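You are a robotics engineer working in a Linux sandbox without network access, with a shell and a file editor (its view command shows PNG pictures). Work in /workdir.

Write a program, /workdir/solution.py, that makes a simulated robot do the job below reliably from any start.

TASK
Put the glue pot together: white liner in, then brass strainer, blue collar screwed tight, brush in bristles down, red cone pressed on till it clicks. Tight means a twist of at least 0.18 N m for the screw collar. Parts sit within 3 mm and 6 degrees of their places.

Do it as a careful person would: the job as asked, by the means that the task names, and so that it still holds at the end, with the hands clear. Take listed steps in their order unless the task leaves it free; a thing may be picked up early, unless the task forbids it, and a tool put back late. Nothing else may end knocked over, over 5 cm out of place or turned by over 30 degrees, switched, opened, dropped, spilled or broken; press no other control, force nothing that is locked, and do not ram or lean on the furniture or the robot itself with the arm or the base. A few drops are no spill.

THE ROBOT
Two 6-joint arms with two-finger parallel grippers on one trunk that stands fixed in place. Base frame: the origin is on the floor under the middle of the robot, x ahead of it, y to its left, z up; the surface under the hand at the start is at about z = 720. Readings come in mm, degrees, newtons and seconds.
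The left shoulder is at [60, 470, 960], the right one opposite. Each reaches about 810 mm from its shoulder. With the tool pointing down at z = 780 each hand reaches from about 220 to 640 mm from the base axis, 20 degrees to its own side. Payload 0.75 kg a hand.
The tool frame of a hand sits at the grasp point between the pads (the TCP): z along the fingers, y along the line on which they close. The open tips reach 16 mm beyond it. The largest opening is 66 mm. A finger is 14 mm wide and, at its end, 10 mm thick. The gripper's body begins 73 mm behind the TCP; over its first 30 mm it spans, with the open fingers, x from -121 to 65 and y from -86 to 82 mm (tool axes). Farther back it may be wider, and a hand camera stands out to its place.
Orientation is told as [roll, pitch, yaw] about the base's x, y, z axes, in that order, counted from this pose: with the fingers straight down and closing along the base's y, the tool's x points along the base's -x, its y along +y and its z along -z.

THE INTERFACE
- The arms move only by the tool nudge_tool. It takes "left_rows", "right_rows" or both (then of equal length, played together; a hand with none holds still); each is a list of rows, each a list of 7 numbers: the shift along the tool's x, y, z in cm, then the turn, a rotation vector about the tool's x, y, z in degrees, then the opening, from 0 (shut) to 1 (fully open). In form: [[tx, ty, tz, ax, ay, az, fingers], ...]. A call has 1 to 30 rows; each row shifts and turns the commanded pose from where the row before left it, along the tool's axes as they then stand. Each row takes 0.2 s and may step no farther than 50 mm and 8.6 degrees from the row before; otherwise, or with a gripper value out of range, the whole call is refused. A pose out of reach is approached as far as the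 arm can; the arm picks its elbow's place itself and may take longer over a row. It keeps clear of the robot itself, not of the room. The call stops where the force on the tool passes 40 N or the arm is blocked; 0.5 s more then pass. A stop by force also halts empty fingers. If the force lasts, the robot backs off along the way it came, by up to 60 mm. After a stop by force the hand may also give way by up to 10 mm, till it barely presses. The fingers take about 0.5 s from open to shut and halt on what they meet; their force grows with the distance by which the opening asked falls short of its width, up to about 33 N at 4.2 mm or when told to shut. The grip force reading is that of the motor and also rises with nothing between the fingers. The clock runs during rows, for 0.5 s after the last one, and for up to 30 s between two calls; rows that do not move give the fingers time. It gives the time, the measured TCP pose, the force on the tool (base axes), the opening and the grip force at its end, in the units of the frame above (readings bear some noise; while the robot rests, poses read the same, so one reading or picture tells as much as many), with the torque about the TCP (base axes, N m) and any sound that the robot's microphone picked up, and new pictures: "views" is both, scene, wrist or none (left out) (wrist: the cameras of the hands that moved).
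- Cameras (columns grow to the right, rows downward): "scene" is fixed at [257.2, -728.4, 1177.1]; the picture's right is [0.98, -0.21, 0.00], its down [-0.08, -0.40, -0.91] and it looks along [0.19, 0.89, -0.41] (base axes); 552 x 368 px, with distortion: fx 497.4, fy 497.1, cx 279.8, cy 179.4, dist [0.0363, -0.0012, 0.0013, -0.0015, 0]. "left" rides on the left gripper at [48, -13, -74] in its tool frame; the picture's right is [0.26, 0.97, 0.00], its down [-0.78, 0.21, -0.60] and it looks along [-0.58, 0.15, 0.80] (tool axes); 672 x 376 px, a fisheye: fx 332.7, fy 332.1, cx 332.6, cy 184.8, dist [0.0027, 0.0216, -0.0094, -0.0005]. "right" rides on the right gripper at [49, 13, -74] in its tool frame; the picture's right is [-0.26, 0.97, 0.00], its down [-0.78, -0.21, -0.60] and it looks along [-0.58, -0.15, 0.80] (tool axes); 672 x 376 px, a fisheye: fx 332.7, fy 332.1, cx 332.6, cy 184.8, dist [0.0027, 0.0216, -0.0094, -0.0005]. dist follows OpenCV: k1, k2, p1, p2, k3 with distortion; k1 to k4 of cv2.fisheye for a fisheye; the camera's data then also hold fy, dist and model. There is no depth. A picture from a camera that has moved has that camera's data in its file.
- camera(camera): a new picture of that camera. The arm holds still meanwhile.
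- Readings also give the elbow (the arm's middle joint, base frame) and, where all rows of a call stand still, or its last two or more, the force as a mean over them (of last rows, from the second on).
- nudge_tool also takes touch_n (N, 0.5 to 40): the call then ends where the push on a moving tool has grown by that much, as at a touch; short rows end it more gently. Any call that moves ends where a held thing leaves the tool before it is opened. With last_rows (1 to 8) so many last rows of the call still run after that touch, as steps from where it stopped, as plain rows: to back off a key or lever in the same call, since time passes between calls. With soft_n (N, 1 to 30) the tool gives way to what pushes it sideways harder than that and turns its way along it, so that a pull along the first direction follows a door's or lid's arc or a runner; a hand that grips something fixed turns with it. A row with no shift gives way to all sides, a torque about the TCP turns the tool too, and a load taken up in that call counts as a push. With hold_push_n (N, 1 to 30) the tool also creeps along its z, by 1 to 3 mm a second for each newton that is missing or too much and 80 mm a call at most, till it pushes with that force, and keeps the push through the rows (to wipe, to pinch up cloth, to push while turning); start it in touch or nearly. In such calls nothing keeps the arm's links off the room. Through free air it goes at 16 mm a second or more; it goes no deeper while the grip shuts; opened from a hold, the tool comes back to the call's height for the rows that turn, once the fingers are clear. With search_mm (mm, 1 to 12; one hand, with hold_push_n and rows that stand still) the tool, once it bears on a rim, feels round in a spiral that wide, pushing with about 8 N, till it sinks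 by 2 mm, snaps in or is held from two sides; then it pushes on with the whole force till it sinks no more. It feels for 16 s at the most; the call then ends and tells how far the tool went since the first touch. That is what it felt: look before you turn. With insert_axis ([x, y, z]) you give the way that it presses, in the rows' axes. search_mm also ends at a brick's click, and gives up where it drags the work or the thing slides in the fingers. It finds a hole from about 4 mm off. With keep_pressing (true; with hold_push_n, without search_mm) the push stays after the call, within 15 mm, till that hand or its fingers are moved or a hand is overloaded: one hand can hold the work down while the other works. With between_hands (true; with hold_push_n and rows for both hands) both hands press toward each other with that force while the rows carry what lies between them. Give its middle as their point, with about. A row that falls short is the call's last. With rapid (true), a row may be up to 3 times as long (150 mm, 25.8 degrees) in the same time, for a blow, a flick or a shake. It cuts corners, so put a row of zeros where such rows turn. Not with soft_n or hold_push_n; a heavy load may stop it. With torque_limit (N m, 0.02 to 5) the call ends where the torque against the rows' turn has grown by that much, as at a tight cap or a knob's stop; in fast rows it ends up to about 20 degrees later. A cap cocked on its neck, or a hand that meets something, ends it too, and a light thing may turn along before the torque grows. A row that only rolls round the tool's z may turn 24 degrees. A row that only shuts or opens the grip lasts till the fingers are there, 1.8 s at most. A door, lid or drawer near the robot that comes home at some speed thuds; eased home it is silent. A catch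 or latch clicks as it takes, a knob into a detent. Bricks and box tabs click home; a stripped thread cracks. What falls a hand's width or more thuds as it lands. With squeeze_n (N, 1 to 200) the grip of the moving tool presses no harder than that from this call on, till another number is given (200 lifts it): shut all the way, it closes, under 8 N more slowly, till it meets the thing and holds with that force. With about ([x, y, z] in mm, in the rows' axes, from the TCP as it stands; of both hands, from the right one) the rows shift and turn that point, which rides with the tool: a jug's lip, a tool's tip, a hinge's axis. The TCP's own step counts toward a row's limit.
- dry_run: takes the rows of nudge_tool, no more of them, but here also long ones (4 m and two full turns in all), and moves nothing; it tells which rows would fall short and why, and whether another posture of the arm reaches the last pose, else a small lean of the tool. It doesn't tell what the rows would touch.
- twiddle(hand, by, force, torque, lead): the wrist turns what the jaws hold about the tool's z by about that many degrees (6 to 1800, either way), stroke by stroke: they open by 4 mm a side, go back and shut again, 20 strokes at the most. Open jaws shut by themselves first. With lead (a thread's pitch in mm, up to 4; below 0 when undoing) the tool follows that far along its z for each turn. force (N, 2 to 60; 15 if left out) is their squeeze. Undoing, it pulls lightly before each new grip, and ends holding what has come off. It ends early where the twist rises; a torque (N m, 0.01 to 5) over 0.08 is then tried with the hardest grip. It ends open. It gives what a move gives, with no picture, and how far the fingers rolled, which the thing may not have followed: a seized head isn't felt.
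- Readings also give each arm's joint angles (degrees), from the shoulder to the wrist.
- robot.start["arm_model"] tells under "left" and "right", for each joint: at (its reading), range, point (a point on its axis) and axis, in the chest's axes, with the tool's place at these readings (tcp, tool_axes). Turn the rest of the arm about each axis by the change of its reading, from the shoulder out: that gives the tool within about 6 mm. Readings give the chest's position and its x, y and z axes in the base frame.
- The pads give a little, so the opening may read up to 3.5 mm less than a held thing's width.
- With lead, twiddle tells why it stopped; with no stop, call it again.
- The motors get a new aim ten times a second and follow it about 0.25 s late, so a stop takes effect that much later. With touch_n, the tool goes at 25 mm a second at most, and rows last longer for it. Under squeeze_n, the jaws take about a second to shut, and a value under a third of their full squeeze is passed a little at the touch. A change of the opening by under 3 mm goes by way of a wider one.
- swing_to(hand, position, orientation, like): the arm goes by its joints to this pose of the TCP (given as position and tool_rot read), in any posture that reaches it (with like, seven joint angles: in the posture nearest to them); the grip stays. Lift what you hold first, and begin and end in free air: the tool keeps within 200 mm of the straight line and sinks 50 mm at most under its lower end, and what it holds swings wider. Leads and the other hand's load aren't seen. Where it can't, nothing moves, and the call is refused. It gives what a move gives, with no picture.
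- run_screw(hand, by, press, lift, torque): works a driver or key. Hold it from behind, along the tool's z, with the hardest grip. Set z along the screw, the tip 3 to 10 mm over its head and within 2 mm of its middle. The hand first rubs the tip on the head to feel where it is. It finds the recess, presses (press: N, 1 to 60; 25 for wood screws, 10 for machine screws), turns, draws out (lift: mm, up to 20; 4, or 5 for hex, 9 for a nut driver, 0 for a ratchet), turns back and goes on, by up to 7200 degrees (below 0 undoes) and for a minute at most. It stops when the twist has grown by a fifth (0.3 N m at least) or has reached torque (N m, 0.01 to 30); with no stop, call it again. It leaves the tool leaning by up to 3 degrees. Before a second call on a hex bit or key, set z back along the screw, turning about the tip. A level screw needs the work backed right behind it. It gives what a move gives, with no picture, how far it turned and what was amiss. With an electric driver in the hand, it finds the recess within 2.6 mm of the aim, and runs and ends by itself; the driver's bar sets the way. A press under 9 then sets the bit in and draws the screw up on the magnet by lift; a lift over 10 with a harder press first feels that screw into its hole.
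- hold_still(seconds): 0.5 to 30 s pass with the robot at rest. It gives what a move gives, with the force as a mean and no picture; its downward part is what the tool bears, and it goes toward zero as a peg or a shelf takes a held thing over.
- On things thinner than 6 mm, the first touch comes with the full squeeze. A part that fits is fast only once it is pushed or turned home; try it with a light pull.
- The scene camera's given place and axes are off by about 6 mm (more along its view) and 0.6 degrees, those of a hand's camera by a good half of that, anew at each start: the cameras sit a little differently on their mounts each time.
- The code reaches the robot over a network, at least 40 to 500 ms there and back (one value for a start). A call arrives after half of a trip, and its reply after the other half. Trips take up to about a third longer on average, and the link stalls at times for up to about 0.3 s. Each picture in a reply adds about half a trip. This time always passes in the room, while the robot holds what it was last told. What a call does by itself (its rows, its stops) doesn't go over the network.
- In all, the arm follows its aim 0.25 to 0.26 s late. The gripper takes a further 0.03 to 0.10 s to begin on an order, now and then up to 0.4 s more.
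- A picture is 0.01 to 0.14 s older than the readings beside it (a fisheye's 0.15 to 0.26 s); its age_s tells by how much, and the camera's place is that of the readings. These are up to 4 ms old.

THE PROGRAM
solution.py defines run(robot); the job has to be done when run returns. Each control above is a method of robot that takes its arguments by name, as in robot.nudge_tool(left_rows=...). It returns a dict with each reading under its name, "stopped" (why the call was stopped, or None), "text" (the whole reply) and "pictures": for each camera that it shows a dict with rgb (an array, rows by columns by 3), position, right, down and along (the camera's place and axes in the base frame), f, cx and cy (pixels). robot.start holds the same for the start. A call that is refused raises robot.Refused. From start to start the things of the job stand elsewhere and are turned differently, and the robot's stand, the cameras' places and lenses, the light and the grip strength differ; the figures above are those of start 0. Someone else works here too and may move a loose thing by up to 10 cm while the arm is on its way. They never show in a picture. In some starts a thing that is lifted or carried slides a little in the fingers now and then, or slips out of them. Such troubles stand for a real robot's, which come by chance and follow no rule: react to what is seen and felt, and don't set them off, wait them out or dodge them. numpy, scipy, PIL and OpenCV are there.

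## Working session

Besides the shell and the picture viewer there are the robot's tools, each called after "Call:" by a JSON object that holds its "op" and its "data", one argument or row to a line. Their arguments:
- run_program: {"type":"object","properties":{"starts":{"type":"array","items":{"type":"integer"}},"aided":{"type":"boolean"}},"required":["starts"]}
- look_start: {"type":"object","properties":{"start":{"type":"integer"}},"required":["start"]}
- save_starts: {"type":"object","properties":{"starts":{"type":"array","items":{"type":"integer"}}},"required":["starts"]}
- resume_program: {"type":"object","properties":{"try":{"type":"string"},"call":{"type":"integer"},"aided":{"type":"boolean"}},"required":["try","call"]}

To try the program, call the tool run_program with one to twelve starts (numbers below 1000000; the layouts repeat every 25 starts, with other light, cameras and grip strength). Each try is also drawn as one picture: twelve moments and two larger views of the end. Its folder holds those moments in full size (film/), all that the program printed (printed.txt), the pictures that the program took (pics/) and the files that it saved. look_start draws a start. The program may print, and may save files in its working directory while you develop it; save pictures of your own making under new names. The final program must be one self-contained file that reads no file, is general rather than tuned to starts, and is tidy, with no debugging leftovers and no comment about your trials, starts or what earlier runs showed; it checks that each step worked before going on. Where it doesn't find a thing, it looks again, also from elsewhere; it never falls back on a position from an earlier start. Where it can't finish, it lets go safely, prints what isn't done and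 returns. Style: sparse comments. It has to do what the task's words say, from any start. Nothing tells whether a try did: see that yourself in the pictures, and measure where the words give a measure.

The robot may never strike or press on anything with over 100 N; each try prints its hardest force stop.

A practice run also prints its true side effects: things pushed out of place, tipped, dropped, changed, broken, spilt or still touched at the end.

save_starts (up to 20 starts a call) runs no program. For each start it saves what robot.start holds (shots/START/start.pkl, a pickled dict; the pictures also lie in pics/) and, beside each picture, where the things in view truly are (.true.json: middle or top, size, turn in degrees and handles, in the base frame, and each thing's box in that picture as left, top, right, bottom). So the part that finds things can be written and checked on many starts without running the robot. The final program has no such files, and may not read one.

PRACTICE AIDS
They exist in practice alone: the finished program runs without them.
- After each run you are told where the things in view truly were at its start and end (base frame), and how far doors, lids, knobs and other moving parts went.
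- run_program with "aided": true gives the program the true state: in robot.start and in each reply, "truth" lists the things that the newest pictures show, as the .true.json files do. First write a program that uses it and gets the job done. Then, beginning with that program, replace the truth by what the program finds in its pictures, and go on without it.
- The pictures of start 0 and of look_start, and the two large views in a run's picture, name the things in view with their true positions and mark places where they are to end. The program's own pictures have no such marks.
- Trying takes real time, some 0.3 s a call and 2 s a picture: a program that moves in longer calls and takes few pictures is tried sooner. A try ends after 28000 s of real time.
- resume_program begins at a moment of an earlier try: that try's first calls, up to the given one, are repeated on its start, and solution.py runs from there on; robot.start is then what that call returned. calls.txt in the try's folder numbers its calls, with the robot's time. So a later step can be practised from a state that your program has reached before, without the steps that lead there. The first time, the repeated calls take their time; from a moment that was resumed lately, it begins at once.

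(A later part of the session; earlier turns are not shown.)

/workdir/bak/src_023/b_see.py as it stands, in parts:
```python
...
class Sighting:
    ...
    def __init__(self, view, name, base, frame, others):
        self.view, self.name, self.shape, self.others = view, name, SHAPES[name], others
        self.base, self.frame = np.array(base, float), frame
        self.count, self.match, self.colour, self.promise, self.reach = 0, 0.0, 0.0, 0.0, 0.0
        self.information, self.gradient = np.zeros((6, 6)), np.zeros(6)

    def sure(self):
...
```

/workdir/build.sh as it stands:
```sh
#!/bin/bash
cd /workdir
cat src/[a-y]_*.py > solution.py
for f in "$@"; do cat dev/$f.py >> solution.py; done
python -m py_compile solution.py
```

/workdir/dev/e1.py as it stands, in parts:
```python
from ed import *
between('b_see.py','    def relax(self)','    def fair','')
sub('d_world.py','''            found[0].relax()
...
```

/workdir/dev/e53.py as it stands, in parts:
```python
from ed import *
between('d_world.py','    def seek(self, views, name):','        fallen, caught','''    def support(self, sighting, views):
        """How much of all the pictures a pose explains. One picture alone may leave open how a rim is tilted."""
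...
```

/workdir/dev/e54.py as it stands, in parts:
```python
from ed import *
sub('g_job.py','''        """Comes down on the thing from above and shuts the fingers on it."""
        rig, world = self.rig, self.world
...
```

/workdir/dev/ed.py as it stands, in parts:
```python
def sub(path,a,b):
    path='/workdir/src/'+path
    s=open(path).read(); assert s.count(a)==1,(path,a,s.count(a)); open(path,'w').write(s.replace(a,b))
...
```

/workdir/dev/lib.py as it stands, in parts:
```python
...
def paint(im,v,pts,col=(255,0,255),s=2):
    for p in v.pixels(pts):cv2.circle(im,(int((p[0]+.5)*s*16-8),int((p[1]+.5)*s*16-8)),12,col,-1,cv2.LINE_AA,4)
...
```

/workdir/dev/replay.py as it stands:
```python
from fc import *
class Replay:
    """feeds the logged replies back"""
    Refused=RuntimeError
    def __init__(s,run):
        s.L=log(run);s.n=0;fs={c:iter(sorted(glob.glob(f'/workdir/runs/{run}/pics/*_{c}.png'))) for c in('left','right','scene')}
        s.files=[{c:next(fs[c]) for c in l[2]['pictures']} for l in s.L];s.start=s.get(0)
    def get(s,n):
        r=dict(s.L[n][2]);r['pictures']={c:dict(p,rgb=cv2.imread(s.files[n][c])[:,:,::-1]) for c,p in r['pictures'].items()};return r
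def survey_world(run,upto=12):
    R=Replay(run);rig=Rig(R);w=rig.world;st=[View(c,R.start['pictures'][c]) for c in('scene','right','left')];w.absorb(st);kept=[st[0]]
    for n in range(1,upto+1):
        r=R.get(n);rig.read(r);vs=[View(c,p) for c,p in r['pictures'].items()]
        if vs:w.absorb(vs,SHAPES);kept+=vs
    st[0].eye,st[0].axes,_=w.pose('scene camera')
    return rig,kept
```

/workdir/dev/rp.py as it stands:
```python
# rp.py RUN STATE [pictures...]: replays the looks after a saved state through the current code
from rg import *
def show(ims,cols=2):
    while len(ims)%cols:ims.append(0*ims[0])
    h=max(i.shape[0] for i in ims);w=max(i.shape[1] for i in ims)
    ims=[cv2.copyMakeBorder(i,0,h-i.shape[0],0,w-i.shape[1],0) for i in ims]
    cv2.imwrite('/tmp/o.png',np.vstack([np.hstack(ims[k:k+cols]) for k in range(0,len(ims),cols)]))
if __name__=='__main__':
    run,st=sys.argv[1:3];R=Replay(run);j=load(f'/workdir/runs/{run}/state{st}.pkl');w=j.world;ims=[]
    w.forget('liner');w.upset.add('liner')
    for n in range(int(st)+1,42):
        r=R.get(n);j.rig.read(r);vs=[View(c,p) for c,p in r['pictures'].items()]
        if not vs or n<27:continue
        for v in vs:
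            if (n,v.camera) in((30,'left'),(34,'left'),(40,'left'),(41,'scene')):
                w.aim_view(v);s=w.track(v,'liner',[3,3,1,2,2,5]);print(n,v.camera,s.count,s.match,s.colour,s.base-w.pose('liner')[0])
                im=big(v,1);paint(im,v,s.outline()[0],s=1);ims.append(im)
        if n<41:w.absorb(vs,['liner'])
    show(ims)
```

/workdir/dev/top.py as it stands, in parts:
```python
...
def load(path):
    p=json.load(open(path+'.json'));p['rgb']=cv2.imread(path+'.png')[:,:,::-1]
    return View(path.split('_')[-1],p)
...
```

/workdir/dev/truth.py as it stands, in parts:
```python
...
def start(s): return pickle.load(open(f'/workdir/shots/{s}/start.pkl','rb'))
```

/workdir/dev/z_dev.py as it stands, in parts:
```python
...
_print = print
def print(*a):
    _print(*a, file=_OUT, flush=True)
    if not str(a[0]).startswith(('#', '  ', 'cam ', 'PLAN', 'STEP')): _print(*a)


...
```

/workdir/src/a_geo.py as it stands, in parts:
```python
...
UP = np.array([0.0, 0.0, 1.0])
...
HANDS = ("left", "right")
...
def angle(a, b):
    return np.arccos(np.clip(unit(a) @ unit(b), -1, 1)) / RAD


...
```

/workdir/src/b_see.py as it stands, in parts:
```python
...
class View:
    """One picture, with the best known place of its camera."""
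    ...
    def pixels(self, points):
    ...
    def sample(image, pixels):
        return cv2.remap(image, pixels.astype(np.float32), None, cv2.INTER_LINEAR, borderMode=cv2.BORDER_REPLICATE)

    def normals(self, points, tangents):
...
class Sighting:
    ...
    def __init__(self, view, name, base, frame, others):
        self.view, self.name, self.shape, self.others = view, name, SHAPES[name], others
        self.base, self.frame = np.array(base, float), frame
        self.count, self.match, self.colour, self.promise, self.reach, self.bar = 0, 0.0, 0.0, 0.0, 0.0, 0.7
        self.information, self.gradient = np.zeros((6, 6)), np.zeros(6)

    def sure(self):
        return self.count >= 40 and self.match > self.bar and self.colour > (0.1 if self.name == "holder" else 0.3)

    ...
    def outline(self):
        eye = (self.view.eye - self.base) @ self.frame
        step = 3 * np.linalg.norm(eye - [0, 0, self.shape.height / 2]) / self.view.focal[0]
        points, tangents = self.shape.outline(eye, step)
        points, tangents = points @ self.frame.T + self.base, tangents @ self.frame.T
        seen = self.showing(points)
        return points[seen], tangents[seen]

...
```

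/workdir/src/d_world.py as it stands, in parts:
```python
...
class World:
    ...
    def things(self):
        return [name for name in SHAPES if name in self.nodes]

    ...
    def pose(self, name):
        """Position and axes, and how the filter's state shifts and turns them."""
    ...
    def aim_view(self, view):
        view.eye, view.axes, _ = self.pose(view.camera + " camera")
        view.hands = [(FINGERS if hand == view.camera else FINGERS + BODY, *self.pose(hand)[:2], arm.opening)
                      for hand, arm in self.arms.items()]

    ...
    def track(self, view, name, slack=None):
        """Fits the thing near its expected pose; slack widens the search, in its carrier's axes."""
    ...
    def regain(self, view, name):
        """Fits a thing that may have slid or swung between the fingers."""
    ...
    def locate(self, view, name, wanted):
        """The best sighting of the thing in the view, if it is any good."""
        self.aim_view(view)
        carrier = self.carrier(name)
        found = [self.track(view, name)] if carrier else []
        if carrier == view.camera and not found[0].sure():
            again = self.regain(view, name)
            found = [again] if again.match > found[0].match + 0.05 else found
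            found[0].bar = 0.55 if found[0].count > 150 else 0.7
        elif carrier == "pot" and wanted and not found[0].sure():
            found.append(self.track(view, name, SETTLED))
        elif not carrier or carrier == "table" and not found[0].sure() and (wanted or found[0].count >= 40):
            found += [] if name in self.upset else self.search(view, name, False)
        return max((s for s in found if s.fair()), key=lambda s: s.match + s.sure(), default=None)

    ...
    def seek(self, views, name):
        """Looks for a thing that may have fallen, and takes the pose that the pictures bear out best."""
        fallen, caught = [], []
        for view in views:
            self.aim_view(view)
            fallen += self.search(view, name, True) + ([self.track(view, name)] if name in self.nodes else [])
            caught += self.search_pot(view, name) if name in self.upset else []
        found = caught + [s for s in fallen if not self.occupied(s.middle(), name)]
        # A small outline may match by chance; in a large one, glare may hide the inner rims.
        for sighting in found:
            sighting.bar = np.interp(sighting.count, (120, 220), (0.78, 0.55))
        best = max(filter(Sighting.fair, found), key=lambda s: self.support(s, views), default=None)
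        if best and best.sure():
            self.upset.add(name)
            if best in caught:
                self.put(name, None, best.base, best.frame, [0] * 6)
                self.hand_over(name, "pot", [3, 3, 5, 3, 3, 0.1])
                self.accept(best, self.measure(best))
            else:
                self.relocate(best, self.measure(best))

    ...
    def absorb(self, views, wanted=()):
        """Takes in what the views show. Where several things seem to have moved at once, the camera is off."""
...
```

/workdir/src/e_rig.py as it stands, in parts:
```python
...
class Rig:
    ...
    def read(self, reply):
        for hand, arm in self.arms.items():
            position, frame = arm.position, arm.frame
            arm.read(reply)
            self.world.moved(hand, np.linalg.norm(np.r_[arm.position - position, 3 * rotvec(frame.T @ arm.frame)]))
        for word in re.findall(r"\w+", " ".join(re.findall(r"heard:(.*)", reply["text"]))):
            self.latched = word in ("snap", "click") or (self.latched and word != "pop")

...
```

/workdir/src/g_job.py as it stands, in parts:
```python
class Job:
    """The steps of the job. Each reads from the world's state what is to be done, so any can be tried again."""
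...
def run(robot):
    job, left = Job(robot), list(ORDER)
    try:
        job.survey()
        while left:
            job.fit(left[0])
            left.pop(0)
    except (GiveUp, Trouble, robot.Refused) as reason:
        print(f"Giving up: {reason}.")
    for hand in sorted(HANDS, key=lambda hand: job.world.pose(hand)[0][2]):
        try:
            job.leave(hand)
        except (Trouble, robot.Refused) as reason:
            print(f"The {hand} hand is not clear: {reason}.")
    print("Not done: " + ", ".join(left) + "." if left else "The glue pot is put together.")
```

```bash
cd /workdir; sed -n 64,108p runs/038_start106/debug.txt | cut -c1-330; ls runs/038_start106/pics | head -60 | tr '\n' ' '; cat dev/rg.py; cat dev/ed.py
```

```text
  STATE 31
PLAN strainer left grasp (0, None) cost 3 heading -70
STEP pick strainer left
#32 t113.3 nudge l n13  p[538.3 210.4 832.8] F[ 2.5 -1.1  2.8] Tz0.07 op66.0/0.3 
    see #33 l:pot(127,0.83,1.4) l:str(241,0.91,1.7) l:bru(111,0.82,1.7) l:hol(211,0.86,1.5)
        pot*[405.8  83.7 720.8][-0. -0.] T[-2.8  4.4 -0.3]t0y-106 | lin?[405.8  83.3 737.4][-0.5  0.2] at[-0.  -0.4 16.6] T[-2.4  4.6 -0.6]t0y-125 | str*[540.7 204.6 720.8][-0.2 -0. ] T[-4.6  5.4 -0.5]t0y-38
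#34 t116.9 nudge l n8  p[537.5 209.1 811.2] F[-4.5  1.5  2.1] Tz-0.01 op66.0/0.0 
    miss [1.7 2.3 0.2]
#35 t119.4 nudge l n9  p[539.1 211.7 815.6] F[ 1.6 -0.6  2.8] Tz-0.04 op66.0/0.0 
    miss [1.4 2.1 0.1]
    see #36 l:pot(100,0.93,1.9) l:str(273,0.90,1.6) l:bru(89,0.90,1.4) l:hol(224,0.85,1.4)
        pot*[405.6  83.8 721. ][-0.1 -0. ] T[-2.5  4.2 -0.5]t0y-106 | lin?[405.5  83.5 737.5][-0.5  0.2] at[-0.  -0.4 16.6] T[-2.2  4.4 -0.7]t0y-125 | str*[540.4 204.7 721. ][-0.2 -0. ] T[-4.3  5.3 -0.7]t0y-38
    miss [1.2 1.6 0.1]
#37 t122.7 nudge l n6  p[538.5 210.3 790.9] F[ 1.3 -0.7  1.6] Tz0.0 op66.0/0.1 
    see #38 l:pot(82,0.93,1.3) l:str(335,0.92,1.4) l:bru(37,0.76,1.6) l:hol(241,0.85,1.9)
        pot*[405.5  83.8 720.9][-0.1 -0. ] T[-2.5  4.2 -0.4]t0y-106 | lin?[405.5  83.5 737.5][-0.5  0.2] at[ 0.  -0.4 16.6] T[-2.2  4.4 -0.7]t0y-125 | str*[540.5 204.7 721. ][-0.2 -0. ] T[-4.3  5.4 -0.7]t0y-38
    miss [0.8 0.3 0.3]
    miss [0.8 0.3 0.3]
#39 t126.2 nudge l n2  p[537.6 210.1 789.9] F[ 1.4 -1.   6.3] Tz0.01 op48.3/33.1 
#40 t128.1 nudge l n6  p[538.4 209.1 814.1] F[ 0.   0.4 -5.2] Tz-0.01 op48.3/33.0 
    see #41 l:str(340,0.89,0.9) l:pot(109,0.90,1.6) l:bru(95,0.87,1.6) l:hol(184,0.80,1.6)
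        pot*[405.6  83.8 720.9][-0.1 -0. ] T[-2.6  4.2 -0.4]t0y-106 | lin?[405.6  83.5 737.4][-0.5  0.2] at[ 0.  -0.4 16.6] T[-2.3  4.4 -0.6]t0y-125 | str*[540.6 203.7 746.6][-0.2 -0.2] in[ 3.9  0.4 69.1][ -0.3  -0.1 -57.3] T[-3.4  5.4 -1.3]t0y-38
  STATE 41
STEP insert strainer left
#42 t134.6 nudge l n20  p[409.8  92.3 907.8] F[ 1.  -2.   2.6] Tz0.03 op48.3/33.4 
    see #43 l:pot(143,0.80,3.0) l:lin(105,0.84,1.2) l:col(53,0.87,1.7) l:bru(89,0.87,1.8) r:pot(152,0.80,0.8) r:lin(67,0.86,0.7) r:col(119,0.84,1.1) r:bru(65,0.78,2.3) r:con(58,1.00,2.0) r:hol(76,0.71,1.4)
        pot*[405.7  83.7 721. ][-0.1 -0.1] T[-2.7  4.3 -0.5]t0y-106 | lin*[405.7  83.3 737.5][-0.6  0.2] at[-0.  -0.4 16.6] T[-2.3  4.6 -0.7]t0y-125 | str?[407.8  86.2 839.8][-0.2  0.1] in[ 3.9  0.3 69.2][ -0.3  -0.1 -57.3] pot[  2.    2.5 118.8] T[-1.7  3.8 -6.5]t0y-17
With the strainer: the strainer does not show in the hand.
STEP put_down strainer left
#44 t158.7 nudge l n26  p[375.  217.2 838.6] F[ 0.9 -1.4  3.3] Tz-0.04 op47.0/28.9 
    see #45 l:str(296,0.83,8.2) l:pot(68,0.87,1.2) l:bru(79,0.79,1.6) l:hol(157,0.81,0.5)
        pot*[405.8  83.7 721. ][-0.1 -0.1] T[-2.7  4.3 -0.5]t0y-106 | lin?[405.8  83.3 737.6][-0.6  0.2] at[-0.  -0.4 16.6] T[-2.4  4.5 -0.8]t0y-125 | str*[375.4 211.  764.1][-0.8  0.9] in[ 3.9  0.1 75.2][  0.6   0.3 -57.3] T[-3.9  3.5 -0.8]t1y2
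#46 t164.2 nudge l n10  p[373.4 213.7 798.6] F[ 1.3 -0.1  2.6] Tz-0.08 op47.0/29.2 
    miss [2.2 0.3 0.4]
    miss [2.2 0.3 0.4]
#47 t166.5 nudge l n8 hold_p=4 p[373.7 213.3 795.4] F[ 1.2 -0.1  7.8] Tz-0.05 op47.0/29.2 
#48 t167.7 nudge l n2  p[371.8 213.3 795.4] F[ 0.9 -1.9  1.4] Tz0.01 op66.1/0.2 
#49 t169.8 nudge l n7  p[371.6 213.9 826.7] F[-0.3  0.1 -5.8] Tz-0.01 op66.1/0.0 
    see #50 l:pot(213,0.83,0.7) l:lin(96,0.72,0.8) l:str(245,0.88,1.0) l:bru(42,0.76,1.3) l:hol(161,0.81,1.0)
        pot*[405.8  83.8 721. ][-0.1 -0.1] T[-2.8  4.2 -0.5]t0y-106 | lin*[405.9  83.4 737.6][-0.6  0.3] at[ 0.1 -0.4 16.6] T[-2.5  4.5 -0.8]t0y-125 | str*[373.1 208.  720.9][-0.1 -0. ] T[-4.1  4.  -0.6]t0y2
STEP find strainer
    see #51 s:str(75,0.87,2.3) l:pot(213,0.82,0.9) l:lin(95,0.76,0.6) l:str(245,0.87,1.1) l:bru(42,0.76,1.4) l:hol(161,0.82,0.9) r:pot(152,0.79,0.6) r:lin(67,0.90,1.1) r:str(68,0.67,1.2) r:col(119,0.85,0.9) r:bru(65,0.79,2.5) r:con(58,1.00,2.1) r:hol(76,0.77,1.7) s:pot(173,0.85,1.5) s:lin(75,1.00,1.4) s:str(74,0.81,1.6) s:col(11
        pot*[405.9  83.9 721.1][-0.  -0.1] T[-2.8  4.1 -0.6]t0y-106 | lin*[405.8  83.6 737.7][-0.5  0.2] at[-0.  -0.3 16.6] T[-2.6  4.3 -0.9]t0y-125 | str*[373.2 208.  721. ][-0.1 -0. ] T[-4.2  4.  -0.7]t0y2
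PLAN strainer left grasp (0, None) cost 0 heading -40
STEP pick strainer left
000_left.json 000_left.png 000_right.json 000_right.png 000_scene.json 000_scene.png 003_right.json 003_right.png 005_right.json 005_right.png 009_right.json 009_right.png 011_left.json 011_left.png 014_left.json 014_left.png 017_left.json 017_left.png 020_left.json 020_left.png 022_left.json 022_left.png 025_left.json 025_left.png 028_left.json 028_left.png 032_left.json 032_left.png 032_right.json 032_right.png 036_left.json 036_left.png 036_right.json 036_right.png 039_left.json 039_left.png 039_right.json 039_right.png 043_left.json 043_left.png 043_right.json 043_right.png 046_left.json 046_left.png 050_left.json 050_left.png 052_left.json 052_left.png 056_left.json 056_left.png 059_left.json 059_left.png 059_right.json 059_right.png 062_left.json 062_left.png 068_left.json 068_left.png 069_left.json 069_left.png from replay import *
import time,copy as cp
def load(path):
    class U(pickle.Unpickler):
        def persistent_load(s,k):return None if k=='ROBOT' else globals()[k]
    return U(open(path,'rb')).load()
if __name__=='__main__':
  rng=np.random.default_rng(0)
  for run in sys.argv[1:]:
    R=Replay(run)
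    for f in sorted(glob.glob(f'/workdir/runs/{run}/state*.pkl')):
        j=load(f);w=j.world;n=int(f.split('state')[1][:-4])
        for h in HANDS:
            for name in w.carried_by(h):
                r=R.get(n)
                if h not in r['pictures']:continue
                v=View(h,r['pictures'][h]);out=[];t=time.time()
                for k in range(6):
                    w2=cp.deepcopy(w);nd=w2.nodes[name];sw=rng.uniform(-35,35);T=rot([0,sw,0]);d=rng.uniform(-12,12,3)*[1,0,1]
                    nd.base,nd.frame=T@nd.base+d,T@nd.frame
                    ok=w2.notice(v,name,False,False)
                    out.append(f"{'ok' if ok else 'NO'} {np.linalg.norm(nd.base-w.nodes[name].base):.1f}/{angle(nd.frame[:,2],w.nodes[name].frame[:,2]):.1f}")
                print(run,n,name,' | '.join(out),round((time.time()-t)/6,1),flush=True)
def sub(path,a,b):
    path='/workdir/src/'+path
    s=open(path).read(); assert s.count(a)==1,(path,a,s.count(a)); open(path,'w').write(s.replace(a,b))
def between(path,a,b,new):
    path='/workdir/src/'+path
    s=open(path).read(); assert s.count(a)==1,(path,a,s.count(a)); i=s.index(a); j=s.index(b,i+1) if b else len(s)
    open(path,'w').write(s[:i]+new+s[j:])
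```

```bash
cd /workdir/dev; cat > e55.py <<'E'
from ed import *
sub('b_see.py','''        return cv2.remap(image, pixels.astype(np.float32), None, cv2.INTER_LINEAR, borderMode=cv2.BORDER_REPLICATE)
''','''        batches = np.array_split(pixels.astype(np.float32), 1 + len(pixels) // 30000)  # as many rows as remap takes
        return np.concatenate([cv2.remap(image, batch, None, cv2.INTER_LINEAR, borderMode=cv2.BORDER_REPLICATE)
                               for batch in batches])
''')
E
python e55.py; cd ..; ./build.sh; cd dev; cat replay.py; cat > t3.py <<'E'
from rp import *
run='038_start106';R=Replay(run);j=load(f'/workdir/runs/{run}/state41.pkl');w=j.world
j.rig.read(R.get(42));r=R.get(43);j.rig.read(r)
v=View('left',r['pictures']['left']);w.aim_view(v)
a=w.track(v,'strainer');b=w.regain(v,'strainer')
ims=[]
for s in (a,b):
    print(s.count,s.match,s.colour,s.reach,s.base-w.pose('strainer')[0],angle(s.frame[:,2],UP))
    im=big(v,1);paint(im,v,s.outline()[0],s=1);ims.append(im)
ims.append(big(v,1))
show(ims)
E
OMP_NUM_THREADS=1 python t3.py
```

```text
from fc import *
class Replay:
    """feeds the logged replies back"""
    Refused=RuntimeError
    def __init__(s,run):
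        s.L=log(run);s.n=0;fs={c:iter(sorted(glob.glob(f'/workdir/runs/{run}/pics/*_{c}.png'))) for c in('left','right','scene')}
        s.files=[{c:next(fs[c]) for c in l[2]['pictures']} for l in s.L];s.start=s.get(0)
    def get(s,n):
        r=dict(s.L[n][2]);r['pictures']={c:dict(p,rgb=cv2.imread(s.files[n][c])[:,:,::-1]) for c,p in r['pictures'].items()};return r
def survey_world(run,upto=12):
    R=Replay(run);rig=Rig(R);w=rig.world;st=[View(c,R.start['pictures'][c]) for c in('scene','right','left')];w.absorb(st);kept=[st[0]]
    for n in range(1,upto+1):
        r=R.get(n);rig.read(r);vs=[View(c,p) for c,p in r['pictures'].items()]
        if vs:w.absorb(vs,SHAPES);kept+=vs
    st[0].eye,st[0].axes,_=w.pose('scene camera')
    return rig,kept
346 0.3396036515776052 0.3651497960090637 0.0 [-0.9   0.06 -0.28] 1.0164564496119184
313 0.9291505263161786 0.282230406999588 18 [-0.2  -0.66 -5.94] 0.43377819405014817
```

View /tmp/o.png

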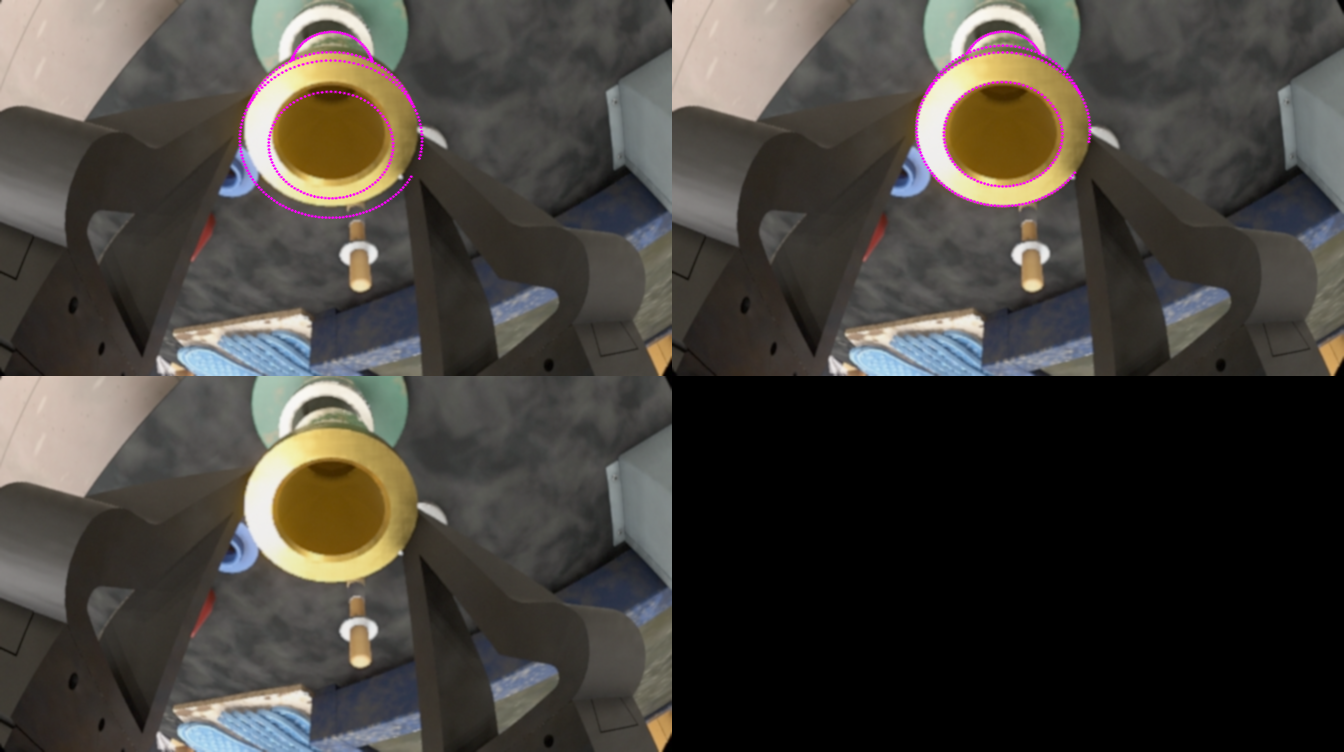

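```bash
cd /workdir/dev; cat > e56.py <<'E'
from ed import *
sub('b_see.py','''        self.count, self.match, self.colour, self.promise, self.reach, self.bar = 0, 0.0, 0.0, 0.0, 0.0, 0.7
''','''        self.count, self.match, self.colour, self.promise, self.reach = 0, 0.0, 0.0, 0.0, 0.0
        self.least_match, self.least_colour = 0.7, 0.1 if name == "holder" else 0.3
''')
sub('b_see.py','''self.match > self.bar and self.colour > (0.1 if self.name == "holder" else 0.3)''','''self.match > self.least_match and self.colour > self.least_colour''')
sub('d_world.py','''            found[0].bar = 0.55 if found[0].count > 150 else 0.7
''','''            if found[0].count > 150:
                found[0].least_match, found[0].least_colour = 0.55, 0.3 if found[0].match < 0.7 else 0.05
''')
sub('d_world.py','sighting.bar = ','sighting.least_match = ')
sub('g_job.py','''    except (GiveUp, Trouble, robot.Refused) as reason:
        print(f"Giving up''','''    except Exception as reason:
        print(f"Giving up''')
sub('g_job.py','''        except (Trouble, robot.Refused) as reason:
            print(f"The {hand}''','''        except Exception as reason:
            print(f"The {hand}''')
E
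python e56.py; cd ..; grep -n "\.bar" src/* dev/z_*.py; ./build.sh; cat dev/fc.py | head -40; ls shots/0; ls runs/038_start107 runs/038_start107/pics
```

```text
from lib import *
import json
from top import load
def views_of(run,hand):
    fs=sorted(glob.glob(f'/workdir/runs/{run}/pics/*_{hand}.png'))[:3]
    return [load(f[:-4]) for f in fs]
def log(run):return pickle.load(open(f'/workdir/runs/{run}/log.pkl','rb'))
def setup(run,hand):
    L=log(run);st=L[0][2];vs=views_of(run,hand);arm=Arm(hand,st)
    base=(vs[0].eye-arm.position)@arm.frame;fr=arm.frame.T@vs[0].axes
    for v in vs:v.eye,v.axes=base,fr
    return vs,base,arm.opening
if __name__=='__main__':
    vs,base,op=setup(sys.argv[1],sys.argv[2]);sh=camera_shift(vs,op);print(base,sh,base+sh)
    ims=[]
    for v in vs[:2]:
        im=cv2.resize(np.clip(255*(v.image/255)**.45,0,255).astype(np.uint8)[:,:,::-1],None,fx=2,fy=2,interpolation=cv2.INTER_CUBIC)
        paint(im,v,finger_outline(op)[0]-sh);ims.append(im[100:])
    cv2.imwrite('/tmp/o.png',np.vstack(ims))
pics
start.pkl
runs/038_start107:
debug.txt
film
film.png
log.pkl
pics
printed.txt
solution.py

runs/038_start107/pics:
000_left.json
000_left.png
000_right.json
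000_right.png
000_scene.json
000_scene.png
```

```bash
cd /workdir/dev; python - <<'E'
s=open('z_dev.py').read()
s=s.replace("""    _print(*a, file=_OUT, flush=True)
""","""    _print(*a, file=_OUT, flush=True)
    if sys.exc_info()[0] and not issubclass(sys.exc_info()[0], (Trouble, GiveUp)): _print(traceback.format_exc(), file=_OUT, flush=True); _print('UNEXPECTED', sys.exc_info()[0])
""")
open('z_dev.py','w').write(s)
E
cat > t4.py <<'E'
from rp import *
for run in sys.argv[1:]:
    R=Replay(run);j=Job(R);w=j.world
    w.absorb([j.start['scene'],*(j.start[h] for h in HANDS)])
    print(run,{n:w.pose(n)[0].round() for n in w.things()})
E
OMP_NUM_THREADS=1 python t4.py 038_start107 038_start106; OMP_NUM_THREADS=1 python t3.py; cd ..; ./build.sh z_dev
```

```text
038_start107 {'pot': array([417., 194., 717.]), 'liner': array([547., 282., 717.]), 'strainer': array([468.,  38., 717.]), 'collar': array([ 398., -110.,  717.]), 'brush': array([530., -63., 717.]), 'cone': array([387.,  -1., 717.]), 'holder': array([539., 137., 717.])}
038_start106 {'pot': array([396.,  87., 719.]), 'liner': array([414., 306., 719.]), 'strainer': array([529., 209., 719.]), 'collar': array([437., -55., 719.]), 'brush': array([546.,  13., 719.]), 'cone': array([ 474., -153.,  719.])}
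346 0.3396036515776052 0.3651497960090637 0.0 [-0.9   0.06 -0.28] 1.0164564496119184
313 0.9291505263161786 0.282230406999588 18 [-0.2  -0.66 -5.94] 0.43377819405014817
```

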